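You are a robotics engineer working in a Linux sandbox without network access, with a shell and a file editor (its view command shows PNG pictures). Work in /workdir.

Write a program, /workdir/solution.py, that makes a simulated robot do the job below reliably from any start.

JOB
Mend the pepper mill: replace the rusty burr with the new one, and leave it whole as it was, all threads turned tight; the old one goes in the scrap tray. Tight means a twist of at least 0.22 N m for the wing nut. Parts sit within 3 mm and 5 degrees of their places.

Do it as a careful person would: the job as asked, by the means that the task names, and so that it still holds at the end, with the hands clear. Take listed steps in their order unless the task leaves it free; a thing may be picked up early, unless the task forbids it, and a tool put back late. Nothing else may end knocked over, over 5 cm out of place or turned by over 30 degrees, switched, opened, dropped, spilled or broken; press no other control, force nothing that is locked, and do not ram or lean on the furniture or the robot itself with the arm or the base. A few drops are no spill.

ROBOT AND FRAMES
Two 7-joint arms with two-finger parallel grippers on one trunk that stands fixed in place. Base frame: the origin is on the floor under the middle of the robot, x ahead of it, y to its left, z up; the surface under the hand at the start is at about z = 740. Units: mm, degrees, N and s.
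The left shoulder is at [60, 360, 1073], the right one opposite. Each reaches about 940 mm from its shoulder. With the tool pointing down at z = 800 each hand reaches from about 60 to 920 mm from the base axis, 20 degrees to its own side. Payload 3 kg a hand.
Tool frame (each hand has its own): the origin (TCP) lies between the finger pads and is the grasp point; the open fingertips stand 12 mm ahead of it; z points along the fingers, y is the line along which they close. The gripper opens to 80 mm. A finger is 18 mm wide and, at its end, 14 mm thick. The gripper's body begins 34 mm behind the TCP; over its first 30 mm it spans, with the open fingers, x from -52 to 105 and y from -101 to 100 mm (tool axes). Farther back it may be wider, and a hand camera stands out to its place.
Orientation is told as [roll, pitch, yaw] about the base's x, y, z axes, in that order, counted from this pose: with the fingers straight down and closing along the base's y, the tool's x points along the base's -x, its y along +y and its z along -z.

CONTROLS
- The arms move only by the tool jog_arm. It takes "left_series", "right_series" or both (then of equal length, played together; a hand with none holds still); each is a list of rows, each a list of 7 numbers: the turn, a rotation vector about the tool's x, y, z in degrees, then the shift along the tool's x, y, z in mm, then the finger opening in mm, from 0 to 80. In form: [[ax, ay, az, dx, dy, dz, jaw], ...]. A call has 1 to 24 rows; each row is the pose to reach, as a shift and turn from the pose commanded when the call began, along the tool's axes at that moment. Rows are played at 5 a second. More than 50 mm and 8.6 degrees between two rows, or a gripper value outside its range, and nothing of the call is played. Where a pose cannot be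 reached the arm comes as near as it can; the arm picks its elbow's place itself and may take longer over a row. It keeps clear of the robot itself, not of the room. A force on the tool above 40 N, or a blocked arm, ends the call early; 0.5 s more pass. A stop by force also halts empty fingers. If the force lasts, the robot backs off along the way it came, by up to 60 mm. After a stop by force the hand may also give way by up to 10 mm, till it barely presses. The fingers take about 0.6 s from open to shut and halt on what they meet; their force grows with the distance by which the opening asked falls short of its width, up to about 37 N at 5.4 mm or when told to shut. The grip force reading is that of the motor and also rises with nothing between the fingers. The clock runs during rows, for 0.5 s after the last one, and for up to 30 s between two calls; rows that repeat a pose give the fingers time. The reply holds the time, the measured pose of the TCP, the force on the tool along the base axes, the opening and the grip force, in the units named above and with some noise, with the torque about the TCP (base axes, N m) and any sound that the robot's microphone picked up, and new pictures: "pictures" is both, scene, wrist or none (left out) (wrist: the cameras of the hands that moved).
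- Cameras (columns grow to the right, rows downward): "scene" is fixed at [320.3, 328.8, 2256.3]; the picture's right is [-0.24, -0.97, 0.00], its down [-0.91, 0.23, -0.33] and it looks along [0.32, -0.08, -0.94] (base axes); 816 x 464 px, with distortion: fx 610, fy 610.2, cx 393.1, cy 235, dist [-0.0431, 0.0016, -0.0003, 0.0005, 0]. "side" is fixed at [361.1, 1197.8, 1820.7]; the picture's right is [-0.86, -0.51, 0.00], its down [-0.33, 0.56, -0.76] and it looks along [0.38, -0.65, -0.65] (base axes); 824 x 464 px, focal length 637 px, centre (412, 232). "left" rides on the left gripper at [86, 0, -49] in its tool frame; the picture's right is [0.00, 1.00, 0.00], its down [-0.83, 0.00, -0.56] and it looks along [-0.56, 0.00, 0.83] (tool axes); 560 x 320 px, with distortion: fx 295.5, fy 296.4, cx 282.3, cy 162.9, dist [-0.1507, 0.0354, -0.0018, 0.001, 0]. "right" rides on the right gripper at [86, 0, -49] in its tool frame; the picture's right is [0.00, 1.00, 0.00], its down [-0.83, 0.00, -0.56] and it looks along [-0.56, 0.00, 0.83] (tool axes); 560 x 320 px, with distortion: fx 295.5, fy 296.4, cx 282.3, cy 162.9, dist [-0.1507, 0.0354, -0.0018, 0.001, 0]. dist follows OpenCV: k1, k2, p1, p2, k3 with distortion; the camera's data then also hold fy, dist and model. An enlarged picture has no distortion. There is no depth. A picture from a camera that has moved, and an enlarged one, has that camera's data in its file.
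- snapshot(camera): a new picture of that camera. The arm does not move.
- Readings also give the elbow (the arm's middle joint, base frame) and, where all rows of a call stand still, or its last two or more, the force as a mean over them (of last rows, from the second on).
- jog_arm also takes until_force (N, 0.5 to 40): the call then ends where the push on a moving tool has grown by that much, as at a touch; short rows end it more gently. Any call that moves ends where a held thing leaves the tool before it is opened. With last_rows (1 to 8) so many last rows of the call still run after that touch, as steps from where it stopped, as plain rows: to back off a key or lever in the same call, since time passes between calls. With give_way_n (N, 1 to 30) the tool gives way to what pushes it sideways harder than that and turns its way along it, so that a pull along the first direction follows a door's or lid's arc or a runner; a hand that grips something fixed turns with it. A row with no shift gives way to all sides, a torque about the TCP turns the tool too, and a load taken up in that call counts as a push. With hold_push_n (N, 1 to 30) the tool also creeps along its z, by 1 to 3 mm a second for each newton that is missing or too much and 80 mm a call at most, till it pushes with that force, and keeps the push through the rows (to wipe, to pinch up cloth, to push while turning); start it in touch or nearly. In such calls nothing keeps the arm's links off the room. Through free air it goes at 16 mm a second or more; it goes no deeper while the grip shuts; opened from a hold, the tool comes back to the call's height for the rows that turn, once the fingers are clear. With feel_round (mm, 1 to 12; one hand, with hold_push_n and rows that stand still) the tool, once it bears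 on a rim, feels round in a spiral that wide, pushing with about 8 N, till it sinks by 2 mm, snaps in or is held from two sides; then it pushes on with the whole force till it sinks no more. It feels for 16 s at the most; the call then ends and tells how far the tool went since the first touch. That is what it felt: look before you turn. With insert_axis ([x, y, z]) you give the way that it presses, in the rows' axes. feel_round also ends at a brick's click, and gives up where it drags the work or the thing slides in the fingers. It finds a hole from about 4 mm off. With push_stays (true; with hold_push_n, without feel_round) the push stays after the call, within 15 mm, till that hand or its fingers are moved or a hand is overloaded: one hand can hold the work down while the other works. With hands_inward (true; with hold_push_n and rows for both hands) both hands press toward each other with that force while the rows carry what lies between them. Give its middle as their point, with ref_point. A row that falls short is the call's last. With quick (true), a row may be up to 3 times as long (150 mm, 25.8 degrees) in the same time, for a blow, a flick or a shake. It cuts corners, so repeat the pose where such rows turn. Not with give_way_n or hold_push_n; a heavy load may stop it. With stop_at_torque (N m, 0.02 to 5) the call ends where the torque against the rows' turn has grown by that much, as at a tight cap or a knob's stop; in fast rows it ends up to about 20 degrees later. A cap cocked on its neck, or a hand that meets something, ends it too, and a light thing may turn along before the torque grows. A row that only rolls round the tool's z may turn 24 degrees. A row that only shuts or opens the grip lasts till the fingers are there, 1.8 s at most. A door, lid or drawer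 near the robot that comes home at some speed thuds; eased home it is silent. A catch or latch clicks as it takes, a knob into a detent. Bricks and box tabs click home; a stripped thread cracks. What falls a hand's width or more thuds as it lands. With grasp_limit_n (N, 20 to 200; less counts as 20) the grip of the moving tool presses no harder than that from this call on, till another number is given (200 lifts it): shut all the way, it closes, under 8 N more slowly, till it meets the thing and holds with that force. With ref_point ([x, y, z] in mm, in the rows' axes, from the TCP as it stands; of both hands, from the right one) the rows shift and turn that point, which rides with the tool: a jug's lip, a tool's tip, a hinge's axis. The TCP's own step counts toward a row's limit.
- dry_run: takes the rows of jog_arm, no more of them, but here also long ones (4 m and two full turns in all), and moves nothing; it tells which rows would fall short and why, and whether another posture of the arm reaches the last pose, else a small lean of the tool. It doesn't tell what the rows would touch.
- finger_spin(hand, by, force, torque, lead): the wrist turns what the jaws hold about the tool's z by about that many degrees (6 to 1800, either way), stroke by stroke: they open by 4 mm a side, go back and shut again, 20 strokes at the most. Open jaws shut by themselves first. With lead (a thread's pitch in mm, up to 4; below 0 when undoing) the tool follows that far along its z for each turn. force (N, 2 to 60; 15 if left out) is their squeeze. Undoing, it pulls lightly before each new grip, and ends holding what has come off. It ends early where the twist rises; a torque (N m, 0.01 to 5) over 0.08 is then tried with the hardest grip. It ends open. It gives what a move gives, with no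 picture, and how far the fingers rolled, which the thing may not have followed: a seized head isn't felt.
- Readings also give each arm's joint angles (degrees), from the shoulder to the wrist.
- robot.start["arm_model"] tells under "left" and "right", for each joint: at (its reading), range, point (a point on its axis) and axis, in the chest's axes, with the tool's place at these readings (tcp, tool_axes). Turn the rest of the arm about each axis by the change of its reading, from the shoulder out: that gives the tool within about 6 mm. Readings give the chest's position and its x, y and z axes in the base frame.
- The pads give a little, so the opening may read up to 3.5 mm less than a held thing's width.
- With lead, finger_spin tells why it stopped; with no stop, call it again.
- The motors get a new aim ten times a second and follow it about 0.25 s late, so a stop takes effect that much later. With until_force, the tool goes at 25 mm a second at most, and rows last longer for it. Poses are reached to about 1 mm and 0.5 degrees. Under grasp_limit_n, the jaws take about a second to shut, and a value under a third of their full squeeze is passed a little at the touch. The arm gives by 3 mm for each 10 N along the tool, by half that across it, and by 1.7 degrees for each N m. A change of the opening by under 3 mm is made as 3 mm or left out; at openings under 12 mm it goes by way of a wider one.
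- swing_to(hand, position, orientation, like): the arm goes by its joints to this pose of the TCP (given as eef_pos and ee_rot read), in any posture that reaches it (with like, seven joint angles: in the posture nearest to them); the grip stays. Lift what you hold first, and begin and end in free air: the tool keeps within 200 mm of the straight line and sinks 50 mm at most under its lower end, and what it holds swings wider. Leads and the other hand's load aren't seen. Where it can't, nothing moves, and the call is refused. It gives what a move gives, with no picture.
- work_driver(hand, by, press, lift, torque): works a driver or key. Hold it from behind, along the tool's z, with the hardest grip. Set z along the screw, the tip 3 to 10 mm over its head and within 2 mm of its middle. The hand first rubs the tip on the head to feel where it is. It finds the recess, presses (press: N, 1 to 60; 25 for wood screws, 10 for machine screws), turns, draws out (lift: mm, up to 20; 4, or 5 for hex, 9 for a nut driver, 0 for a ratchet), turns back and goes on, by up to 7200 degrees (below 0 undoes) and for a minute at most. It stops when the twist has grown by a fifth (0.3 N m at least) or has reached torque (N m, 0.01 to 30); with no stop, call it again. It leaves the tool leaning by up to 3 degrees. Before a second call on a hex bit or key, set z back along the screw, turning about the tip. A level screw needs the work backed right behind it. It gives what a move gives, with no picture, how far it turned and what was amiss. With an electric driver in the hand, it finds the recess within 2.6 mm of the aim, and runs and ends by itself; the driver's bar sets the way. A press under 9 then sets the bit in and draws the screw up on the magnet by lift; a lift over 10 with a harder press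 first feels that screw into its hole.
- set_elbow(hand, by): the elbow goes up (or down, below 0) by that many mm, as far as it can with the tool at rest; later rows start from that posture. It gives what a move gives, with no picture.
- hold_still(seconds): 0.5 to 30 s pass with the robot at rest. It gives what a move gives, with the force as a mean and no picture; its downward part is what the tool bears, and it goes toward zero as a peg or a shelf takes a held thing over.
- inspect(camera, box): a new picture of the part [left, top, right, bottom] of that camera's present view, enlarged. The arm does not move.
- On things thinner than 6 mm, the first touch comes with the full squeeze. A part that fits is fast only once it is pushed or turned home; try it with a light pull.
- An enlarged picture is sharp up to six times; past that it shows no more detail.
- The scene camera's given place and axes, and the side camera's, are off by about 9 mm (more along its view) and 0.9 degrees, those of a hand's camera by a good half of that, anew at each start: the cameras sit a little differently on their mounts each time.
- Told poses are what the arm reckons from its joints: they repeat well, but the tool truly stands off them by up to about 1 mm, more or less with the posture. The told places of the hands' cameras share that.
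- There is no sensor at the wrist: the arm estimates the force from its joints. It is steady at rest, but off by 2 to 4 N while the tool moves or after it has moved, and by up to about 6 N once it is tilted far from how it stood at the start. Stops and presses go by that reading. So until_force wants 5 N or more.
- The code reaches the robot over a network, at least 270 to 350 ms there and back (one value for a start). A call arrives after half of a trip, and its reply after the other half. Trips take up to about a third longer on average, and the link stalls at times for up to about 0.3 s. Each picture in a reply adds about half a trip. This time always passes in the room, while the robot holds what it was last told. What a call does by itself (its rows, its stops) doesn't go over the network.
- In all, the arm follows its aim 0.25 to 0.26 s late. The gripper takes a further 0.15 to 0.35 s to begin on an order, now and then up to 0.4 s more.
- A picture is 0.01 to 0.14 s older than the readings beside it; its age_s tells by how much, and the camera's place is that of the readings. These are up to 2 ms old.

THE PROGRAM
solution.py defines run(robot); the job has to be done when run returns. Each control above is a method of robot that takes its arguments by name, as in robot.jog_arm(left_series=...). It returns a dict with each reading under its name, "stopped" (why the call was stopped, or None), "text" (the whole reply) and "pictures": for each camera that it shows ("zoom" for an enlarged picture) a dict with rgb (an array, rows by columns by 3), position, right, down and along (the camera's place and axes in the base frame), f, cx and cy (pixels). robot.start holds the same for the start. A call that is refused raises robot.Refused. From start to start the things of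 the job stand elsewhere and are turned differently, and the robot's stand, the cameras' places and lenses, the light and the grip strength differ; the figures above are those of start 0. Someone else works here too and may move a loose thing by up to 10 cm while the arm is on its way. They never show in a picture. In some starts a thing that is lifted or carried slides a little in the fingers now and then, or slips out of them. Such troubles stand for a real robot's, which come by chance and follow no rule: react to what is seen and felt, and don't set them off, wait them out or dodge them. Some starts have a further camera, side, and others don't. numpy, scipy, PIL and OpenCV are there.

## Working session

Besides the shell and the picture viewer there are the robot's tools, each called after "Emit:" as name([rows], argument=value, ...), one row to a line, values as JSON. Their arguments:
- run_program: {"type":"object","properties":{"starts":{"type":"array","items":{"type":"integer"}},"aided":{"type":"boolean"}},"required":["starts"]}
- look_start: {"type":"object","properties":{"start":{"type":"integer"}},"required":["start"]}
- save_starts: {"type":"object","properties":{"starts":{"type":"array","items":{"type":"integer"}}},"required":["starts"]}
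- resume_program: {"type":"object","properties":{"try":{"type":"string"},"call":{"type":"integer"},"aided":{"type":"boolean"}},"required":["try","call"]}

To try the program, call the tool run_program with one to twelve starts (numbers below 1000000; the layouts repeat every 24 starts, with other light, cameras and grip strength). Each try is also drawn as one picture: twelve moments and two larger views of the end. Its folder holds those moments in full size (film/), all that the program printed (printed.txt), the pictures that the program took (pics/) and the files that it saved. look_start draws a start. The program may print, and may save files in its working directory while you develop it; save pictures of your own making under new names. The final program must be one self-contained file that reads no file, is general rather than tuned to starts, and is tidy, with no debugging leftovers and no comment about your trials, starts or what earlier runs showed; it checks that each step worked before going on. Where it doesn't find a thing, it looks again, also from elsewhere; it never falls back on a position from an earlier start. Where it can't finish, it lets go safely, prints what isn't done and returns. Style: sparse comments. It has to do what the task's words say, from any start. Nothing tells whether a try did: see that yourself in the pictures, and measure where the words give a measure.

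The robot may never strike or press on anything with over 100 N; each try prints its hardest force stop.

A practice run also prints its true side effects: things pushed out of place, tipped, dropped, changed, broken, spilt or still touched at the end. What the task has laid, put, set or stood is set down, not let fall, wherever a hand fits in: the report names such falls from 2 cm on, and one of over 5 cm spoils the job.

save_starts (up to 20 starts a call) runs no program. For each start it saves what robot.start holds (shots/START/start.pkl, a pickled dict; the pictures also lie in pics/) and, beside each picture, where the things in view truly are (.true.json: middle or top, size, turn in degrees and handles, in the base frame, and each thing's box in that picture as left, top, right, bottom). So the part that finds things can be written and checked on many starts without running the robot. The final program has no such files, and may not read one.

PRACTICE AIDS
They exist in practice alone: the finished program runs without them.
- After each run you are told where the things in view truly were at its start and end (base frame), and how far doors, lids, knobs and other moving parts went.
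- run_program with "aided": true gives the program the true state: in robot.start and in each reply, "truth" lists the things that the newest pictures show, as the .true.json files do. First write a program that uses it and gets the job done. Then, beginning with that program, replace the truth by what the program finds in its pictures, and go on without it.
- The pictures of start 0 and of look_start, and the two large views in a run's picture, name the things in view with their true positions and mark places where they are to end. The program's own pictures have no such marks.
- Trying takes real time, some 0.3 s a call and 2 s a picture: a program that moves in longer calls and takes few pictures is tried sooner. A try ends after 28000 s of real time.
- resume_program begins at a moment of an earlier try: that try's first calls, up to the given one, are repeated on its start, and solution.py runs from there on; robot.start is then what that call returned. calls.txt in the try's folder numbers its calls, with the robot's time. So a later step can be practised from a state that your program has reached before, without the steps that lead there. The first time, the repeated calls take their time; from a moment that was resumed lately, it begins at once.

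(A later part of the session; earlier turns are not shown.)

```bash
cd /workdir; cat dev/src/20_vision.py dev/src/30_arm.py
```

```text
# ---------------------------------------------------------------- pictures

def likeness(rgb, table):
    """How much the pixels look like each colour (0 to 1), judged against the table's colour."""
    tone = np.log((rgb * (table.mean() / table) + 12) / (table.mean() + 12))
    warm, yellow, light = tone[..., 0] - tone[..., 1], tone[..., 1] - tone[..., 2], tone.max(axis=-1)
    dark = expit((-light - 0.85) / 0.12)
    return {
        "red": expit((warm - yellow - 0.55) / 0.08) * expit((warm - 0.35) / 0.06),
        "green": expit((-warm - 0.17) / 0.04) * expit((yellow + 0.08) / 0.05),
        "brass": expit((yellow - 0.3) / 0.06) * expit((yellow - warm - 0.1) / 0.06),
        "wood": expit((yellow - 0.17) / 0.04) * expit((0.33 - warm) / 0.04) * expit((warm - 0.05) / 0.03),
        "rust": expit((warm - 0.3) / 0.05) * expit((yellow - 0.05) / 0.06) * expit((warm - yellow + 0.1) / 0.06),
        "black": dark * expit((0.25 - np.abs(warm)) / 0.06),
        "grey": np.maximum(expit((-yellow - 0.09) / 0.025), expit((-light - 0.55) / 0.08)) * expit((0.12 - np.abs(warm)) / 0.04),
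        "steel": expit((light + 1.1) / 0.12) * expit((-yellow - 0.04) / 0.025),
        "table": expit((0.13 - np.hypot(warm, yellow)) / 0.02) * expit((light + 0.6) / 0.08),
    }


class View:
    """A picture with its camera; `fix` is the camera's pose relative to the told one."""

    def __init__(self, picture, fix, tint=None):
        self.rgb = np.asarray(picture["rgb"], np.float32)
        self.told = np.eye(4)
        axes = np.array([picture["right"], picture["down"], picture["along"]], float).T
        self.told[:3, :3] = Rotation.from_matrix(axes).as_matrix()
        self.told[:3, 3] = picture["position"]
        self.pose = self.told @ fix
        self.focal = np.array([picture["f"], picture.get("fy", picture["f"])], float)
        self.centre = np.array([picture["cx"], picture["cy"]], float)
        self.dist = np.array(picture.get("dist", np.zeros(5)), float)
        self.size = np.array(self.rgb.shape[1::-1])
        self.fingers = []
        pixels = self.rgb[::4, ::4].reshape(-1, 3)
        pale = pixels[pixels.min(axis=1) > max(0.68 * pixels.max(axis=1).mean(), 40)]
        level = np.median(pale if len(pale) > 200 else pixels, axis=0) + 1
        self.table = (level if tint is None else tint * level.mean()).astype(np.float32)
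        self.tint = self.table / self.table.mean()

    def distort(self, flat):
        k1, k2, p1, p2, k3 = self.dist
        x, y = flat[..., 0], flat[..., 1]
        r2 = x * x + y * y
        gain = 1 + r2 * (k1 + r2 * (k2 + r2 * k3))
        bent = np.stack([x * gain + 2 * p1 * x * y + p2 * (r2 + 2 * x * x),
                         y * gain + 2 * p2 * x * y + p1 * (r2 + 2 * y * y)], axis=-1)
        return bent * self.focal + self.centre

    def project(self, points, pose=None):
        local = apply(inverse(self.pose if pose is None else pose), points)
        return self.distort(local[..., :2] / np.maximum(local[..., 2:], 1.0))

    def shows(self, pixels, margin=0):
        return np.all((pixels >= margin) & (pixels <= self.size - 1 - margin), axis=-1)

    def point(self, pixel, z):
        """The point at height z that a pixel shows."""
        flat = (np.asarray(pixel, float) - self.centre) / self.focal
        for _ in range(8):
            flat = flat + (pixel - self.distort(flat)) / self.focal
        ray = self.pose[:3, :3] @ np.append(flat, 1.0)
        return self.pose[:3, 3] + ray * (z - self.pose[2, 3]) / min(ray[2], -1e-3)

    def scale(self, point):
        """Pixels per millimetre at a point."""
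        return self.focal[0] / max(apply(inverse(self.pose), point)[2], 1.0)

    def sample(self, pixels):
        pixels = np.ascontiguousarray(pixels, np.float32)
        return cv2.remap(self.rgb, pixels[..., 0], pixels[..., 1], cv2.INTER_LINEAR, borderMode=cv2.BORDER_REPLICATE)


def outline(view, solids, pose, others=(), spacing=3.0):
    """Points on the visible outline of each colour: in the part's frame, with picture normals."""
    to_camera = inverse(view.pose) @ pose
    points, normals, owners = [], [], []
    for index, solid in enumerate(solids):
        local = apply(to_camera, solid.points)
        ahead = local[:, 2] > 5
        if solid.colour is None or ahead.sum() < 3:
            continue
        flat = local[ahead, :2] / local[ahead, 2:]
        ring = cv2.convexHull((flat * view.focal).astype(np.float32), returnPoints=False).ravel()
        ring = np.append(ring, ring[0])
        sides = np.diff(flat[ring], axis=0)
        run = np.append(0, np.cumsum(np.linalg.norm(sides, axis=1))) * view.focal[0]
        at = np.arange(spacing / 2, run[-1], max(spacing, run[-1] / 400))
        side = np.searchsorted(run, at) - 1
        share = ((at - run[side]) / np.diff(run)[side])[:, None]
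        corners, depth = solid.points[ahead][ring], local[ahead, 2:][ring]
        near, far = (1 - share) / depth[side], share / depth[side + 1]
        points.append((corners[side] * near + corners[side + 1] * far) / (near + far))
        normals.append(np.stack([sides[side, 1], -sides[side, 0]], axis=1))
        owners.append(np.full(len(at), index))
    if not points:
        return np.zeros((0, 3)), np.zeros((0, 2)), np.zeros(0, object)
    points, normals, owners = np.concatenate(points), np.concatenate(normals), np.concatenate(owners)
    normals /= np.linalg.norm(normals, axis=1, keepdims=True)
    colours = np.array([solid.colour for solid in solids], object)[owners]

    local = apply(to_camera, points)
    flat = local[:, :2] / local[:, 2:]
    pixels = view.distort(flat)
    along = view.distort(flat + 1e-3 * np.stack([-normals[:, 1], normals[:, 0]], axis=1)) - pixels
    keep = view.shows(pixels, 4) & (np.abs(flat).max(axis=1) < 1.5)
    beside = local + np.pad(normals, ((0, 0), (0, 1))) * local[:, 2:] * 2.0 / view.focal[0]
    for group, place in [(solids, pose), *others, *view.fingers]:
        back = inverse(place) @ view.pose
        for index, solid in enumerate(group):
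            test = keep & (owners != index) if group is solids and place is pose else keep.copy()
            met = solid.met_at(back[:3, 3], apply(back, beside[test]))
            blends = (colours[test] == solid.colour) | (solid.colour is None)
            keep[test] = met >= np.where(blends, np.inf, 0.995)
    normals = np.stack([along[:, 1], -along[:, 0]], axis=1) / np.linalg.norm(along, axis=1, keepdims=True)
    return points[keep], normals[keep], colours[keep]


def edges(view, pixels, normals, colours, reach):
    """Along each normal, the offset (pixels) at which the colour ends, and whether it does."""
    steps = np.arange(-np.ceil(reach) - 3.5, np.ceil(reach) + 3.6, 0.5)
    line = pixels[:, None] + normals[:, None] * steps[None, :, None]
    across = np.stack([-normals[:, 1], normals[:, 0]], axis=1)[:, None]
    strip = sum(view.sample(line + k * across) for k in (-0.8, 0, 0.8)) / 3
    like = likeness(strip, view.table)
    member = np.zeros(strip.shape[:2], np.float32)
    for colour in set(colours):
        member[colours == colour] = like[colour][colours == colour]
    smooth = cv2.GaussianBlur(128 * (strip / 128) ** 2, (7, 1), 1.3)
    slope = np.linalg.norm(np.gradient(smooth, axis=1), axis=2)
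    mean = cv2.blur(member, (5, 1))
    fall = np.clip(np.roll(mean, 4, axis=1) - np.roll(mean, -4, axis=1), 0, 1)
    peak = (slope >= np.roll(slope, 1, axis=1)) & (slope >= np.roll(slope, -1, axis=1))
    worth = peak * fall * np.sqrt(slope) * (np.abs(steps) <= reach) * np.exp(-0.5 * (steps / reach) ** 2)
    best, row = np.clip(worth.argmax(axis=1), 1, len(steps) - 2), np.arange(len(pixels))
    a, b, c = (slope[row, best + k] for k in (-1, 0, 1))
    offset = steps[best] + 0.25 * (a - c) / np.minimum(a - 2 * b + c, -1e-6)
    found = (worth[row, best] > 0) & (fall[row, best] > 0.3) & (b > 0.4)
    return np.where(found, offset, 0.0), found


def fit(solids, pose, views, slack, reach=6.0, pivot=None, others=(), camera_slack=(0,) * 6):
    """Fit a part's outline to the views. `slack` is the doubt in its pose (mm, degrees) in the
    pivot's frame, `reach` how far (mm) to search. Returns the pose and the share of the outline found."""
    pivot = pose if pivot is None else pivot
    doubt = np.array([*slack, *camera_slack], float)
    free = np.flatnonzero(doubt)
    cameras, within = [view.pose for view in views], inverse(pivot) @ pose
    state, share = np.zeros(12), 0.0

    def placed(x):
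        return pivot @ nudge(x[:6]) @ within

    def offsets(x, marks):
        part, fix = placed(x), nudge(x[6:])
        return np.concatenate([((view.project(apply(part, points), camera @ fix) - goals) * normals).sum(axis=1)
                               for view, camera, points, normals, goals in marks])

    for narrow in (1.0, 0.7, 0.4, 0.2, 0.1, 0.0):
        part, marks, total, widths = placed(state), [], 0, []
        for view, camera in zip(views, cameras):
            points, normals, colours = outline(view, solids, part, others)
            if len(points):
                pixels = view.project(apply(part, points))
                width = float(np.clip(narrow * reach * view.scale(apply(part, points.mean(axis=0))), 3.0, 60.0))
                offset, found = edges(view, pixels, normals, colours, width)
                goals = pixels + normals * offset[:, None]
                marks.append((view, camera, points[found], normals[found], goals[found]))
                widths.append(np.full(found.sum(), width))
                total += len(points)
        if sum(map(len, widths)) < 12:
            return pose, 0.0
        tolerance = 0.25 * np.concatenate(widths)
        for _ in range(3):
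            miss = offsets(state, marks)
            weight = 0.25 / (1 + (miss / tolerance) ** 2) / np.maximum(tolerance / 3, 1) ** 2
            rates = np.stack([(offsets(state + 0.01 * np.eye(12)[k], marks) - miss) / 0.01 for k in free], axis=1)
            stiffness = rates.T @ (rates * weight[:, None]) + np.diag(doubt[free] ** -2.0)
            state[free] -= np.linalg.solve(stiffness, rates.T @ (weight * miss) + state[free] / doubt[free] ** 2)
        for view, camera in zip(views, cameras):
            view.pose = camera @ nudge(state[6:])
        share = np.sum(np.abs(offsets(state, marks)) < 1.5) / total
    return placed(state), share


def silhouette(view, solids, pose, corner, shape):
    mask = np.zeros(shape, np.uint8)
    for solid in solids:
        if apply(inverse(view.pose) @ pose, solid.points)[:, 2].min() > 5:
            pixels = np.clip(view.project(apply(pose, solid.points)) - corner, -2000, 2000)
            cv2.fillConvexPoly(mask, cv2.convexHull(np.round(pixels * 16).astype(np.int32)), 1, cv2.LINE_8, 4)
    return mask


def colour_mask(view, solids, known=()):
    """Where the picture has a part's colours, and where it is not taken up by the fingers or known things."""
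    like = likeness(cv2.GaussianBlur(view.rgb, (0, 0), 0.7), view.table)
    mask = np.max([like[colour] for colour in {solid.colour for solid in solids}], axis=0) > 0.5
    taken = np.zeros(mask.shape, np.uint8)
    for group, pose in [*known, *view.fingers]:
        taken |= silhouette(view, group, pose, (0, 0), mask.shape)
    visible = cv2.dilate(taken, np.ones((5, 5), np.uint8)) == 0
    return mask & visible, visible


def overlap(view, solids, pose, mask, visible):
    """How well a part's silhouette covers the mask about it (0 to 1)."""
    pixels = view.project(apply(pose, np.concatenate([solid.points for solid in solids])))
    pad = 4 + 0.15 * np.ptp(pixels, axis=0).max()
    low = np.clip(pixels.min(axis=0) - pad, 0, view.size).astype(int)
    high = np.clip(pixels.max(axis=0) + pad, 0, view.size).astype(int)
    if np.any(high <= low):
        return 0.0
    window = np.s_[low[1]:high[1], low[0]:high[0]]
    drawn = (silhouette(view, solids, pose, low, mask[window].shape) > 0) & visible[window]
    return (drawn & mask[window]).sum() / max((drawn | mask[window]).sum(), 1)


def sightings(view, solids, rests, known=(), step=15):
    """Poses that explain the patches of a part's colours, as (overlap, pose), the best first."""
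    mask, visible = colour_mask(view, solids, known)
    corners = np.concatenate([solid.points for solid in solids])
    middle, length = (corners.min(axis=0) + corners.max(axis=0)) / 2, np.ptp(corners, axis=0).max()
    height = apply(rests[0], middle)[2]
    joined = cv2.morphologyEx(mask.astype(np.uint8), cv2.MORPH_CLOSE, np.ones((5, 5), np.uint8))
    count, labels, stats, centres = cv2.connectedComponentsWithStats(joined)
    found = []
    for k in range(1, count):
        spot = view.point(centres[k], height)
        extent = stats[k, 2:4].max() / view.scale(spot)
        if stats[k, 4] < 12 or not 0.25 * length < extent < 2.2 * length or not 300 < apart(spot, (0, 0)) < 1100:
            continue
        rows, columns = np.nonzero(labels == k)
        aim = view.point(np.array([columns.min() + columns.max(), rows.min() + rows.max()]) / 2, height)
        for rest in rests:
            poses = []
            for yaw in range(0, 360, step):
                pose = frame(yaw=yaw) @ rest
                pose[:2, 3] += aim[:2] - apply(pose, middle)[:2]
                pixels = view.project(apply(pose, corners))
                pose[:2, 3] += (aim - view.point((pixels.min(axis=0) + pixels.max(axis=0)) / 2, height))[:2]
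                poses.append((overlap(view, solids, pose, mask, visible), pose))
            found += sorted(poses, key=lambda entry: -entry[0])[:2]
    return sorted(found, key=lambda entry: -entry[0])


# ---------------------------------------------------------------- arms

class Slipped(Trouble):
    """The held part is no longer in the fingers."""


class Arm:
    def __init__(self, robot, side):
        self.robot, self.side, self.reply = robot, side, robot.start
        self.sign = 1 if side == "left" else -1
        model = robot.start["arm_model"][side]
        self.shoulder = np.add(robot.start["chest position"], model["point"][0])
        self.easy_joints = [float(angle) for angle in model["at"]]
        self.jaw, self.width = 80.0, None
        self.fix, self.tint = np.eye(4), None

    def read(self, name):
        return np.array(self.reply[f"{self.side}_{name}"], float)

    @property
    def pose(self):
        roll, pitch, yaw = self.read("ee_rot")
        return tool_at(self.read("eef_pos"), yaw, pitch, roll)

    @property
    def at(self):
        return self.read("eef_pos")

    @property
    def gap(self):
        return float(self.read("finger_gap"))

    def bearing(self, point):
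        return heading(np.asarray(point)[:2] - self.shoulder[:2])

    def angles(self, pose):
        """Roll, pitch and yaw, with the yaw unwound as the last joint's range requires."""
        roll, pitch, yaw = Rotation.from_matrix(pose[:3, :3] @ DOWN).as_euler("xyz", degrees=True)
        return np.array([roll, pitch, nearest(yaw, self.bearing(pose[:3, 3]) - 45 * self.sign)])

    def spare_reach(self, pose):
        flange = pose[:3, 3] - 207 * pose[:3, 2] - self.shoulder
        along = flange @ pose[:3, 2]
        return 719 - np.hypot(along, np.linalg.norm(flange - along * pose[:3, 2]) - 88)

    def reaches(self, pose):
        turn = self.sign * (self.angles(pose)[2] - self.bearing(pose[:3, 3]))
        return self.spare_reach(pose) > 3 and -197 < turn < 112 and apart(pose[:3, 3], self.shoulder) > 280

    def drawn_in(self, pose):
        """The pose, drawn toward the shoulder as far as the arm's reach demands."""
        while self.spare_reach(pose) < 5 and apart(pose[:3, 3], self.shoulder) > 400:
            pose = frame(-2 * unit(self.bearing(pose[:3, 3]))) @ pose
        return pose

    def play(self, rows, **options):
        rows = [[float(value) for value in row] for row in rows]
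        self.reply = self.robot.jog_arm(**{f"{self.side}_series": rows}, **options)
        self.jaw = rows[-1][6]
        stopped = self.reply["stopped"]
        if self.width is not None and self.jaw == 0:
            if stopped and "left the tool" in stopped:
                self.reply = self.robot.hold_still(seconds=0.8)
            if self.gap < 0.5 * self.width:
                self.width = None
                raise Slipped("a part slipped from the fingers")
        return stopped

    def shift(self, by, turn=0.0, pace=30.0, spin=8.0, rest=0, **options):
        """Go on from the commanded pose by a shift in base axes and a turn about the vertical."""
        back = self.pose[:3, :3].T
        step = np.concatenate([back @ UP * turn, back @ np.asarray(by, float)])
        count = int(np.ceil(max(np.linalg.norm(by) / pace, abs(turn) / spin, 1)))
        rows = [[*step * min(k + 1, count) / count, self.jaw] for k in range(min(count + rest, 24))]
        return self.play(rows, **options)

    def move(self, goal, jaw=None, pace=42.0, rest=0, **options):
        """Go straight to a pose. Returns why the move was stopped, if it was."""
        jaw = self.jaw if jaw is None else jaw
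        for _ in range(8):
            start = self.pose
            first, way = self.angles(start), goal[:3, 3] - start[:3, 3]
            turn = self.angles(goal) - first
            span = max(np.linalg.norm(way) / pace, np.linalg.norm(turn) / 8.0)
            legs = int(span // 19) + 1
            count = int(np.ceil(span / legs + (span > 1)))
            speeds = np.minimum(1.0, 0.5 + np.minimum(np.arange(count), np.arange(count)[::-1])) if count > 2 else np.ones(max(count, 1))
            rows = []
            for share in np.cumsum(speeds) / speeds.sum() / legs:
                roll, pitch, yaw = first + share * turn
                step = inverse(start) @ tool_at(start[:3, 3] + share * way, yaw, pitch, roll)
                rows.append([*Rotation.from_matrix(step[:3, :3]).as_rotvec(degrees=True), *step[:3, 3], jaw])
            stopped = self.play(rows + rows[-1:] * rest * (legs == 1), **options)
            if stopped or legs == 1:
                return stopped
        return None

    def miss(self, goal):
        error = inverse(goal) @ self.pose
        return np.linalg.norm(error[:3, 3]), np.degrees(Rotation.from_matrix(error[:3, :3]).magnitude())

    def go(self, goal, jaw=None, pace=42.0):
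        """Move through free air and make sure of arriving."""
        for _ in range(2):
            stopped = self.move(goal, jaw, pace)
            far, turned_off = self.miss(goal)
            if far < 5 and turned_off < 3:
                return
            if stopped and "short" not in stopped:
                raise Trouble(f"the {self.side} hand was stopped on its way: {stopped}")
        roll, pitch, yaw = self.angles(goal)
        try:
            self.reply = self.robot.swing_to(hand=self.side, position=goal[:3, 3].tolist(),
                                             orientation=[roll, pitch, nearest(yaw, 0.0)], like=self.easy_joints)
        except self.robot.Refused as refusal:
            raise Trouble(f"the {self.side} hand cannot get to {goal[:3, 3].round()}") from refusal

    def settle(self, goal):
        for _ in range(3):
            far, turned_off = self.miss(goal)
            if far < 0.45 and turned_off < 0.25:
                break
            self.move(goal, rest=1)

    def travel(self, goal, jaw=None, height=990.0):
        """Go to a pose by way of a height that clears everything on the table."""
        if apart(self.at, goal[:3, 3]) > 25 or self.miss(goal)[1] > 20:
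            if self.at[2] < height - 5:
                self.go(self.drawn_in(raised(self.pose, height - self.at[2])))
            if goal[2, 3] < height - 5:
                self.go(self.drawn_in(raised(goal, height - goal[2, 3])), jaw)
        self.go(goal, jaw)

    def set_jaw(self, opening):
        self.width = None
        self.play([[0, 0, 0, 0, 0, 0, opening]] * 2)

    def clasp(self, low, high):
        """Shut the fingers and tell whether they hold something of the expected width."""
        self.set_jaw(0.0)
        if low < self.gap < high:
            self.width = self.gap
        return self.width is not None

    def look(self):
        self.reply = self.robot.snapshot(camera=self.side)
        view = View(self.reply["pictures"][self.side], self.fix, self.tint)
        view.fingers = [(fingers(self.gap), self.pose)]
        return view

    def aimed_at(self, point, yaw, pitch, distance):
        """The tool pose from which the hand's camera has a point in the middle of its picture."""
        sight = np.array([86.0, 0.0, -49.0]) + distance * np.array([-0.56, 0.0, 0.83])
        return self.drawn_in(tool_at(point - tool_at((0, 0, 0), yaw, pitch)[:3, :3] @ sight, yaw, pitch))
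```

```bash
cd /workdir; cat dev/viz.py; cat dev/t_sight.py; ls runs 2>/dev/null | tail -40
```

```text
import json,numpy as np,cv2
from PIL import Image
def load(path):
    path=path.replace('.png','')
    d=json.load(open(path+'.json')); d['rgb']=np.array(Image.open(path+'.png').convert('RGB')); return d
def draw(S,view,items,k=2,others=()):
    im=cv2.resize(view.rgb.astype(np.uint8),None,fx=k,fy=k,interpolation=cv2.INTER_CUBIC)
    for solids,pose in items:
        pts,n,c=S.outline(view,solids,pose,others)
        if not len(pts): continue
        px=view.project(S.apply(pose,pts)); off,f=S.edges(view,px,n,c,3.0)
        for p,o,ff in zip(px,off,f):
            q=((p+0.5)*k-0.5)*16
            cv2.circle(im,(int(q[0]),int(q[1])),14,(0,255,255) if ff and abs(o)<1.5 else (255,0,255),-1,cv2.LINE_AA,4)
    return im
def sheet(ims,out,cols=2):
    h=max(i.shape[0] for i in ims); w=max(i.shape[1] for i in ims)
    W=np.zeros((h*((len(ims)+cols-1)//cols),w*cols,3),np.uint8)
    for j,i in enumerate(ims): W[(j//cols)*h:(j//cols)*h+i.shape[0],(j%cols)*w:(j%cols)*w+i.shape[1]]=i
    Image.fromarray(W).save(out)
def lib():
    import types,glob
    S=types.ModuleType('S')
    src=''.join(open(f).read() for f in sorted(glob.glob('/workdir/dev/src/*.py')))
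    open('/tmp/S_all.py','w').write(src)
    exec(compile(src,'/tmp/S_all.py','exec'),S.__dict__); return S
import sys; sys.path.insert(0,'dev')
from viz import *; S=lib(); import glob,time,pickle
np.set_printoptions(precision=1,suppress=True,linewidth=200)
TOP=S.moved(S.BRIDGE,S.frame((0,0,132)))+S.moved(S.HOPPER,S.frame((0,0,68)))
R=[S.frame((0,0,740))]
for s in sorted(glob.glob('shots/*'),key=lambda s:int(s.split('/')[1])):
    d=pickle.load(open(s+'/start.pkl','rb')); v=S.View(d['pictures']['scene'],np.eye(4)); t=time.time()
    tb=[t['centre'][:2] for t in json.load(open(s+'/pics/000_scene.true.json'))['things'] if t['name']=='burr']
    out=[]
    for M,n in ((TOP,2),(S.TRAY,2),(S.BLOCK,3)):
        f=S.sightings(v,M,R); u=[]
        for o,p in f:
            if all(S.apart(p[:3,3],q[:3,3])>30 for _,q in u): u.append((o,p))
        out.append(' '.join('%.2f(%d,%d,%d)'%(o,p[0,3],p[1,3],S.yaw_of(p)) for o,p in u[:n]))
    print(s[6:],' | '.join(out),tb,'%.1fs'%(time.time()-t))
003_start0
005_start0
006_start0
007_start0
008_start0
009_start0
010_start0
011_start0
012_start0
013_start0
014_start0
015_start0
016_start0
017_start0
018_start0
019_start0
020_start0
021_start0
022_start0
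022_start11
022_start21
022_start3
022_start31
022_start42
```

```bash
cd /workdir; cat solution.py | tail -80; cat dev/lib.py; cat dev/cal4.py; ls runs/022_start0 runs/022_start0/pics; cat runs/022_start0/calls.txt | head -40
```

```text
            more = len(rows)+hold > 24
            rows = rows[:20] if more else rows+[rows[-1]]*hold
            k2=dict(kw)
            if more: k2.pop('pictures',None)
            s.last = s.r.jog_arm(**{s.h + "_series": rows}, **k2)
            if s.last["stopped"]:
                print('STOP', s.last['stopped'])
                s.sync(); return s.last
            w = np.array(rows[-1])
            s.p = s.p + s.R @ w[3:6]
            s.R = s.R @ Rot.from_rotvec(w[:3], degrees=True).as_matrix()
            if not more: return s.last
    def dry(s, p, rpy):
        R=rot_of(rpy)
        d = s.R.T @ (np.asarray(p) - s.p)
        rv = Rot.from_matrix(s.R.T @ R).as_rotvec(degrees=True)
        return s.r.dry_run(**{s.h+'_series':[[*map(float,rv),*map(float,d),80.]]})
    def tell(s,tag=''):
        print(tag, 't',s.last['time_s'], s.get('eef_pos'), s.get('ee_rot'), 'F',s.get('contact_force'),'T',s.get('wrist_torque'),'gap',s.get('finger_gap'),s.get('grip_force'),'q',s.get('joint angles'), 'cmd',np.round(s.p,1))

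def tr(o,names=None,near=None):
    for t in o.get('truth',[]):
        if (names is None or t['name'] in names) and 'centre' in t:
            if near is not None and np.hypot(t['centre'][0]-near[0],t['centre'][1]-near[1])>50: continue
            print('      ',t['name'],t['centre'],t['yaw'],t['tilt'],t['foot_top_z'])
def brief(a,tag=''):
    print(tag,'t%.0f'%a.last['time_s'],'dp',np.round(a.get('eef_pos')-a.p,1),'z',a.get('eef_pos')[2],'yaw',a.get('ee_rot')[2],'F',a.get('contact_force'),'Tz',a.get('wrist_torque')[2],'gap',a.get('finger_gap'),'j7',a.get('joint angles')[6])
def play(a,rows,**kw):
    a.last=a.r.jog_arm(**{a.h+'_series':[[float(v) for v in r] for r in rows]},**kw)
    if a.last['stopped']:
        print('STOP',a.last['stopped']); a.sync()
    else:
        w=np.array(rows[-1],float); a.p=a.p+a.R@w[3:6]; a.R=a.R@Rot.from_rotvec(w[:3],degrees=True).as_matrix()
    a.jaw=rows[-1][6]
    return a.last
def settle(L,p,rpy=None,tol=0.3):
    p=np.array(p,float)
    for i in range(4):
        e=p-L.get('eef_pos')
        if np.abs(e).max()<tol: break
        L.go(L.p+e,hold=1)
    print('settle',i,np.round(p-L.get('eef_pos'),1))
def unscrew(L,xy,z=897.5):
    L.go([*xy,960],[0,0,-90],jaw=46,hold=1,pictures='wrist')
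    L.go([*xy,z],step=10,hold=1); settle(L,[*xy,z])
    for k in range(20):
        rows=[[0,0,0,0,0,0,0]]+[[0,0,-22.5*i,0,0,-0.625*i/8,0] for i in range(1,9)]
        o=play(L,rows); z0=L.get('eef_pos')[2]; brief(L,'undo%d'%k)
        o=play(L,[[0,0,0,0,0,-4,0]]*2); dz=L.get('eef_pos')[2]-z0; print('    pull',round(dz,1),L.get('contact_force'))
        if dz>2.8: break
        rows=[[0,0,0,0,0,4,0],[0,0,0,0,0,4,46]]+[[0,0,22.5*i,0,0,4,46] for i in range(1,9)]
        play(L,rows)
    L.go(L.p+[0,0,20],step=4); o=L.go([*xy,965],hold=1,pictures='wrist'); tr(o,['wing nut'],xy)
def park(L,xy,yaw,z,jaw=46):
    L.go([*xy,L.p[2]],[0,0,yaw]); L.go([*xy,z+10],hold=1); L.go([*xy,z-8],step=2,until_force=5); L.tell('park')
    L.go(L.p,jaw=jaw,hold=2); o=L.go(L.p+[0,0,50],hold=1,pictures='wrist'); tr(o,None,xy)
    L.go([*xy,965])

def view(L,P,yaw,pitch,dist,mid=None):
    R=rot_of([0,pitch,yaw]); along=R@np.array([-0.56,0,0.83])
    p=np.array(P,float)-along*dist-R@np.array([86,0,-49.])
    if mid is not None: L.go([p[0],p[1],max(p[2],1020)],mid)
    o=L.go(p,[0,pitch,yaw],hold=2,pictures='wrist')
    L.tell(str((yaw,pitch,dist)))

def run(robot):
    L=Arm(robot,'left'); L.jaw=80
    R=Arm(robot,'right'); R.jaw=80
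    R.go([380,-480,1100],[0,0,0]); L.last=R.last
    L.go([380,520,1100],[0,0,0],hold=1,pictures='scene')
    P=[800,120,885]
    view(L,P,0,0,280)
    view(L,P,0,-35,250)
    view(L,P,90,0,185,[0,0,45])
    view(L,P,0,0,185)
    view(L,P,-90,0,185)
    view(L,P,-170,25,200)
    view(L,P,-90,-30,240)
    view(L,P,-90,25,200)
    L.go([700,200,1050],[0,0,-45])
import numpy as np, cv2
from scipy.spatial.transform import Rotation as Rot

DOWN = np.diag([-1.0, 1.0, -1.0])

def rot_of(rpy):
    return Rot.from_euler("xyz", rpy, degrees=True).as_matrix() @ DOWN

def rpy_of(R):
    return Rot.from_matrix(R @ DOWN.T).as_euler("xyz", degrees=True)

class Arm:
    def __init__(s, robot, hand):
        s.r, s.h = robot, hand
        s.last = robot.start
        s.sync()
        s.jaw = 80.0 if s.last[hand+'_finger_gap']>78 else 0.0
    def sync(s):
        s.p = np.array(s.last[s.h + "_eef_pos"], float)
        s.R = rot_of(s.last[s.h + "_ee_rot"])
    def get(s,k): return np.array(s.last[s.h+'_'+k],float)
    def rows(s, p, R, jaw, step=40, astep=8):
        d = s.R.T @ (np.asarray(p) - s.p)
        rv = Rot.from_matrix(s.R.T @ R).as_rotvec(degrees=True)
        n = int(max(1, np.ceil(np.linalg.norm(d) / step), np.ceil(np.linalg.norm(rv) / astep)))
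        return [[*map(float,rv * k / n), *map(float,d * k / n), float(jaw)] for k in range(1, n + 1)]
    def go(s, p, rpy=None, jaw=None, step=40, astep=8, hold=0, **kw):
        R = s.R if rpy is None else rot_of(rpy)
        if jaw is not None: s.jaw = jaw
        while True:
            rows = s.rows(p, R, s.jaw, step, astep)
            more = len(rows)+hold > 24
            rows = rows[:20] if more else rows+[rows[-1]]*hold
            k2=dict(kw)
            if more: k2.pop('pictures',None)
            s.last = s.r.jog_arm(**{s.h + "_series": rows}, **k2)
            if s.last["stopped"]:
                print('STOP', s.last['stopped'])
                s.sync(); return s.last
            w = np.array(rows[-1])
            s.p = s.p + s.R @ w[3:6]
            s.R = s.R @ Rot.from_rotvec(w[:3], degrees=True).as_matrix()
            if not more: return s.last
    def dry(s, p, rpy):
        R=rot_of(rpy)
        d = s.R.T @ (np.asarray(p) - s.p)
        rv = Rot.from_matrix(s.R.T @ R).as_rotvec(degrees=True)
        return s.r.dry_run(**{s.h+'_series':[[*map(float,rv),*map(float,d),80.]]})
    def tell(s,tag=''):
        print(tag, 't',s.last['time_s'], s.get('eef_pos'), s.get('ee_rot'), 'F',s.get('contact_force'),'T',s.get('wrist_torque'),'gap',s.get('finger_gap'),s.get('grip_force'),'q',s.get('joint angles'), 'cmd',np.round(s.p,1))

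def tr(o,names=None,near=None):
    for t in o.get('truth',[]):
        if (names is None or t['name'] in names) and 'centre' in t:
            if near is not None and np.hypot(t['centre'][0]-near[0],t['centre'][1]-near[1])>50: continue
            print('      ',t['name'],t['centre'],t['yaw'],t['tilt'],t['foot_top_z'])
def brief(a,tag=''):
    print(tag,'t%.0f'%a.last['time_s'],'dp',np.round(a.get('eef_pos')-a.p,1),'z',a.get('eef_pos')[2],'yaw',a.get('ee_rot')[2],'F',a.get('contact_force'),'Tz',a.get('wrist_torque')[2],'gap',a.get('finger_gap'),'j7',a.get('joint angles')[6])
def play(a,rows,**kw):
    a.last=a.r.jog_arm(**{a.h+'_series':[[float(v) for v in r] for r in rows]},**kw)
    if a.last['stopped']:
        print('STOP',a.last['stopped']); a.sync()
    else:
        w=np.array(rows[-1],float); a.p=a.p+a.R@w[3:6]; a.R=a.R@Rot.from_rotvec(w[:3],degrees=True).as_matrix()
    a.jaw=rows[-1][6]
    return a.last
def settle(L,p,rpy=None,tol=0.3):
    p=np.array(p,float)
    for i in range(4):
        e=p-L.get('eef_pos')
        if np.abs(e).max()<tol: break
        L.go(L.p+e,hold=1)
    print('settle',i,np.round(p-L.get('eef_pos'),1))
def unscrew(L,xy,z=897.5):
    L.go([*xy,960],[0,0,-90],jaw=46,hold=1,pictures='wrist')
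    L.go([*xy,z],step=10,hold=1); settle(L,[*xy,z])
    for k in range(20):
        rows=[[0,0,0,0,0,0,0]]+[[0,0,-22.5*i,0,0,-0.625*i/8,0] for i in range(1,9)]
        o=play(L,rows); z0=L.get('eef_pos')[2]; brief(L,'undo%d'%k)
        o=play(L,[[0,0,0,0,0,-4,0]]*2); dz=L.get('eef_pos')[2]-z0; print('    pull',round(dz,1),L.get('contact_force'))
        if dz>2.8: break
        rows=[[0,0,0,0,0,4,0],[0,0,0,0,0,4,46]]+[[0,0,22.5*i,0,0,4,46] for i in range(1,9)]
        play(L,rows)
    L.go(L.p+[0,0,20],step=4); o=L.go([*xy,965],hold=1,pictures='wrist'); tr(o,['wing nut'],xy)
def park(L,xy,yaw,z,jaw=46):
    L.go([*xy,L.p[2]],[0,0,yaw]); L.go([*xy,z+10],hold=1); L.go([*xy,z-8],step=2,until_force=5); L.tell('park')
    L.go(L.p,jaw=jaw,hold=2); o=L.go(L.p+[0,0,50],hold=1,pictures='wrist'); tr(o,None,xy)
    L.go([*xy,965])
exec(open('dev/dims.py').read())
fix=np.load('dev/fix0.npy')
tint=S.View(load('runs/022_start0/pics/003_left'),fix).tint
V=lambda r,ns,fix=fix:[S.View(load(glob.glob('runs/%s_start0/pics/%03d_*.png'%(r,n))[0]),fix,tint) for n in ns]
CAM=S.inverse(S.tool_at([509.1,221.7,1084.5],0,0.1))@S.View(load('runs/022_start0/pics/000_left'),np.eye(4)).told
print(CAM)
def base(d): return [S.slab('black',(-d['L'],d['L']),(-d['W'],d['W']),(d['z0'],68)),S.slab('rust',(-d['BL'],d['BL']),(-d['BW'],d['BW']),(0,d['bz'])),S.slab('rust',(-d['CL'],d['CL']),(-d['CW'],d['CW']),(5,d['z0']))]
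jobs=[([v],S.frame((800,120,740),-90),(.3,.3,.3,0,0,.1),(0,)*6) for v in V('022',[3,4,7,9,10,12,13])]
d,ps=refine(base,dict(L=85,W=55,z0=56,BL=100,BW=70,bz=10,CL=80,CW=50),jobs,rounds=5,reach=4,sig=5)
ims=[draw(S,j[0][0],[(base(d),p)],1) for j,p in zip(jobs,ps)][:3]
def tray(d):
    a=np.radians(np.arange(0,91,15))
    return [S.Solid('grey',[(sx*(d['L']-d['r']+(d['r']-i)*np.cos(t)),sy*(d['W']-d['r']+(d['r']-i)*np.sin(t)),z) for z,i in((0,d['i']),(d['H'],0)) for sx in(-1,1) for sy in(-1,1) for t in a])]
jobs=[([v],S.frame((820,-195,740),0),(1,1,.3,0,0,.5),(0,)*6) for v in V('022',[3,10,12])+V('021',[286,290,279])]
d,ps=refine(tray,dict(L=90,W=60,r=12,i=2,H=28),jobs,rounds=4,reach=4,sig=3)
ims+=[draw(S,j[0][0],[(tray(d),p)],1) for j,p in zip(jobs,ps)][1:4]
BURR=lambda c:[S.turned(c,[(0,2),(2.7,4),(15,4)]),S.turned(c,[(15,19),(17,19),(41,9.8)]),S.turned(c,[(40,6),(118,6)]),S.turned(c,[(118,5.8),(136,5.8)],sides=6)]
BLOCK=[S.slab('wood',(-32,32),(-32,32),(0,20))]
for v in V('021',[286,290,279])+V('022',[10]):
    p,sh=S.fit(BLOCK,S.frame((716,-80,740),-107),[v],(3,3,.3,0,0,3),reach=4,others=[(BURR('steel'),S.frame((716,-80,745)))]); print('block',p[:3,3],S.yaw_of(p),sh)
    q,sh=S.fit(BURR('steel')[1:],S.frame((716,-80,745)),[v],(3,3,.3,0,0,0),reach=4); print(' burr',q[:3,3],sh)
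    ims.append(draw(S,v,[(BLOCK,p),(BURR('steel')[1:],q)],1))
for v in V('013',[223,226,228]):
    tool=v.told@S.inverse(CAM)
    p,sh=S.fit(BURR('steel'),S.frame(tool[:3,3]+[0,0,-97]),[v],(1,1,3,2,2,0),reach=4,pivot=S.frame(tool[:3,3])); print(p[:3,3]-tool[:3,3],S.tilt_of(p),sh)
    ims.append(draw(S,v,[(BURR('steel'),p)],1))
def fingers(gap,c=None):
    return [S.Solid(c,[(x,s*(gap/2+y),z) for z,w,y0,y1 in((13,10,-0.5,15),(-10,11,-0.5,22),(-34,12,3,32)) for x in(-w,w) for y in(y0,y1)]) for s in(-1,1)]
for v,g in zip(V('021',[279,281]),(80,12)):
    ims.append(draw(S,v,[(fingers(g,'black'),v.told@S.inverse(CAM))],1))
sheet(ims,'/tmp/m1.png',3)
runs/022_start0:
calls.txt
film
film.png
pics
printed.txt
solution.py

runs/022_start0/pics:
000_left.json
000_left.png
000_right.json
000_right.png
000_scene.json
000_scene.png
000_side.json
000_side.png
002_scene.json
002_scene.png
003_left.json
003_left.png
004_left.json
004_left.png
007_left.json
007_left.png
009_left.json
009_left.png
010_left.json
010_left.png
012_left.json
012_left.png
013_left.json
013_left.png
015_left.json
015_left.png
1 3.1 s jog_arm
2 6.0 s jog_arm
3 10.2 s jog_arm
4 12.6 s jog_arm
5 15.3 s jog_arm
6 17.8 s jog_arm
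7 21.6 s jog_arm
8 25.4 s jog_arm
9 29.0 s jog_arm
10 32.8 s jog_arm
11 35.2 s jog_arm
12 37.8 s jog_arm
```

View /workdir/start0/pics/000_scene.png

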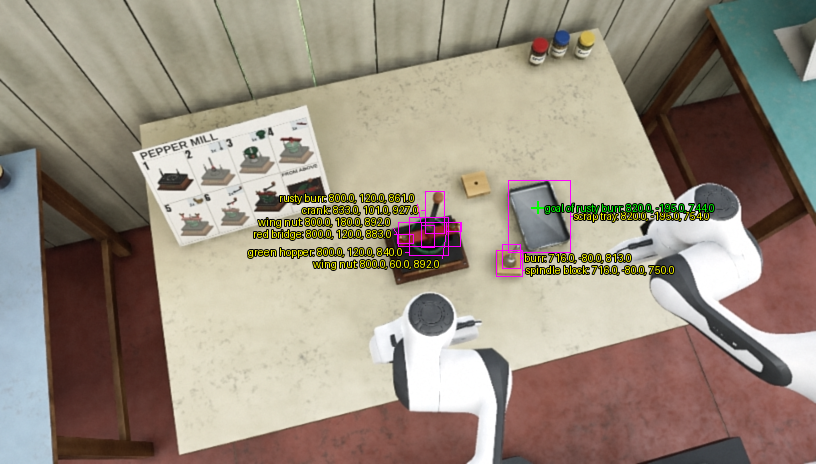

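View /workdir/start0/pics/000_side.png

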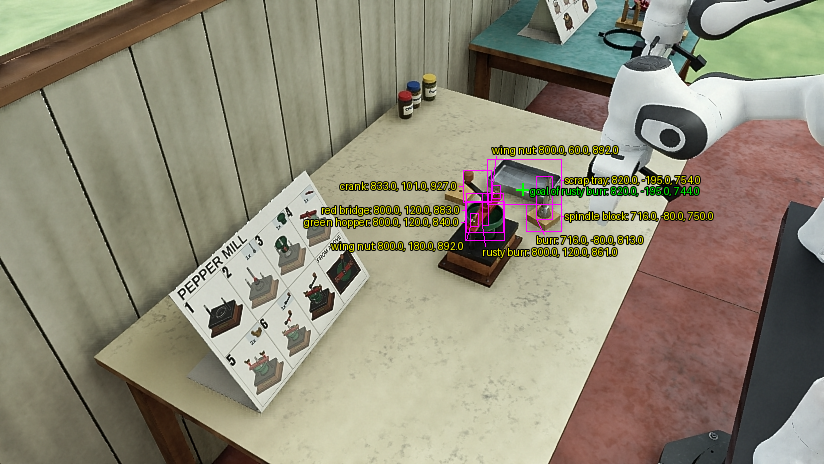

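```bash
cd /workdir; cat dev/mont.py; python dev/mont.py /tmp/m1.png 3 1 runs/022_start0/pics/00[3479]_left.png runs/022_start0/pics/01[0235]_left.png; ls runs/020_start0/pics runs/021_start0/pics | head -100; cat runs/021_start0/solution.py | tail -60
```

```text
import sys,glob,os
from PIL import Image,ImageDraw
# usage: mont.py out cols scale files...
out,cols,sc=sys.argv[1],int(sys.argv[2]),float(sys.argv[3])
fs=sys.argv[4:]
ims=[Image.open(f).convert('RGB') for f in fs]
w,h=int(560*sc),int(320*sc)
W=Image.new('RGB',(w*cols,h*((len(ims)+cols-1)//cols)))
for i,(f,im) in enumerate(zip(fs,ims)):
    k=min(w/im.width,h/im.height); im=im.resize((int(im.width*k),int(im.height*k)),Image.LANCZOS)
    d=ImageDraw.Draw(im); d.rectangle([0,0,110,12],fill='black'); d.text((2,0),os.path.basename(f)[:-4],fill='yellow')
    W.paste(im,((i%cols)*w,(i//cols)*h))
W.save(out)
runs/020_start0/pics:
190_left.json
190_left.png
191_scene.json
191_scene.png
194_left.json
194_left.png
195_zoom.json
195_zoom.png
198_left.json
198_left.png
199_zoom.json
199_zoom.png
203_left.json
203_left.png
204_zoom.json
204_zoom.png
207_left.json
207_left.png
208_zoom.json
208_zoom.png
211_left.json
211_left.png
212_zoom.json
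212_zoom.png
216_left.json
216_left.png
217_zoom.json
217_zoom.png
220_left.json
220_left.png
221_zoom.json
221_zoom.png
224_left.json
224_left.png
225_zoom.json
225_zoom.png
228_left.json
228_left.png
230_zoom.json
230_zoom.png
233_left.json
233_left.png
234_zoom.json
234_zoom.png
237_left.json
237_left.png
238_zoom.json
238_zoom.png
242_left.json
242_left.png
243_zoom.json
243_zoom.png

runs/021_start0/pics:
246_scene.json
246_scene.png
247_scene.json
247_scene.png
250_left.json
250_left.png
251_zoom.json
251_zoom.png
252_scene.json
252_scene.png
255_left.json
255_left.png
256_zoom.json
256_zoom.png
257_scene.json
257_scene.png
260_left.json
260_left.png
261_zoom.json
261_zoom.png
262_scene.json
262_scene.png
265_left.json
265_left.png
266_zoom.json
266_zoom.png
267_scene.json
267_scene.png
270_left.json
270_left.png
271_zoom.json
271_zoom.png
272_scene.json
272_scene.png
275_left.json
275_left.png
276_zoom.json
276_zoom.png
279_left.json
279_left.png
280_left.json
280_left.png
281_left.json
281_left.png
284_left.json
def play(a,rows,**kw):
    a.last=a.r.jog_arm(**{a.h+'_series':[[float(v) for v in r] for r in rows]},**kw)
    if a.last['stopped']:
        print('STOP',a.last['stopped']); a.sync()
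    else:
        w=np.array(rows[-1],float); a.p=a.p+a.R@w[3:6]; a.R=a.R@Rot.from_rotvec(w[:3],degrees=True).as_matrix()
    a.jaw=rows[-1][6]
    return a.last
def settle(L,p,rpy=None,tol=0.3):
    p=np.array(p,float)
    for i in range(4):
        e=p-L.get('eef_pos')
        if np.abs(e).max()<tol: break
        L.go(L.p+e,hold=1)
    print('settle',i,np.round(p-L.get('eef_pos'),1))
def unscrew(L,xy,z=897.5):
    L.go([*xy,960],[0,0,-90],jaw=46,hold=1,pictures='wrist')
    L.go([*xy,z],step=10,hold=1); settle(L,[*xy,z])
    for k in range(20):
        rows=[[0,0,0,0,0,0,0]]+[[0,0,-22.5*i,0,0,-0.625*i/8,0] for i in range(1,9)]
        o=play(L,rows); z0=L.get('eef_pos')[2]; brief(L,'undo%d'%k)
        o=play(L,[[0,0,0,0,0,-4,0]]*2); dz=L.get('eef_pos')[2]-z0; print('    pull',round(dz,1),L.get('contact_force'))
        if dz>2.8: break
        rows=[[0,0,0,0,0,4,0],[0,0,0,0,0,4,46]]+[[0,0,22.5*i,0,0,4,46] for i in range(1,9)]
        play(L,rows)
    L.go(L.p+[0,0,20],step=4); o=L.go([*xy,965],hold=1,pictures='wrist'); tr(o,['wing nut'],xy)
def park(L,xy,yaw,z,jaw=46):
    L.go([*xy,L.p[2]],[0,0,yaw]); L.go([*xy,z+10],hold=1); L.go([*xy,z-8],step=2,until_force=5); L.tell('park')
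    L.go(L.p,jaw=jaw,hold=2); o=L.go(L.p+[0,0,50],hold=1,pictures='wrist'); tr(o,None,xy)
    L.go([*xy,965])

def zoom_at(robot, cam, pic, P, half):
    A=np.array([pic['right'],pic['down'],pic['along']]); q=(np.array(P,float)-pic['position'])@A.T
    u=pic['cx']+pic['f']*q[0]/q[2]; v=pic['cy']+pic['f']*q[1]/q[2]; h=half*pic['f']/q[2]
    box=[int(max(0,u-h*1.75)),int(max(0,v-h)),int(min(560,u+h*1.75)),int(min(320,v+h))]
    return robot.inspect(camera=cam,box=box)

def view(L,P,yaw,pitch,dist,half):
    R=rot_of([0,pitch,yaw]); along=R@np.array([-0.56,0,0.83])
    p=np.array(P,float)-along*dist-R@np.array([86,0,-49.])
    L.go([L.p[0],L.p[1],960]); L.go([p[0],p[1],960],[0,pitch,yaw]); o=L.go(p,hold=2,pictures='wrist')
    print(P,yaw,pitch,np.round(p), o['time_s'])
    zoom_at(L.r,'left',o['pictures']['left'],P,half)
    return o

def run(robot):
    L=Arm(robot,'left'); L.jaw=80
    o=robot.snapshot(camera='scene'); tr(o)
    T={t['name']+str(i):t for i,t in enumerate(o['truth'])}
    for yaw,pitch,d in ((0,25,150),(-90,25,150),(-45,10,150),(-90,-25,200),(0,-25,200),(-90,-40,240)):
        P=[t for t in robot.snapshot(camera='scene')['truth'] if t['name']=='wing nut']
        P=max(P,key=lambda t:t['centre'][1])['centre']
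        view(L,P,yaw,pitch,d,22)
    L.go([L.p[0],L.p[1],1000]); L.go([600,100,1000],[0,-45,-35])
    for jaw in (80,40,12):
        L.go(L.p,jaw=jaw,hold=4,pictures='wrist'); L.tell()
    L.jaw=80
    view(L,[716,-80,815],-35,-40,260,80)
    view(L,[716,-80,800],-35,0,260,80)
    L.go([L.p[0],L.p[1],1000])
```

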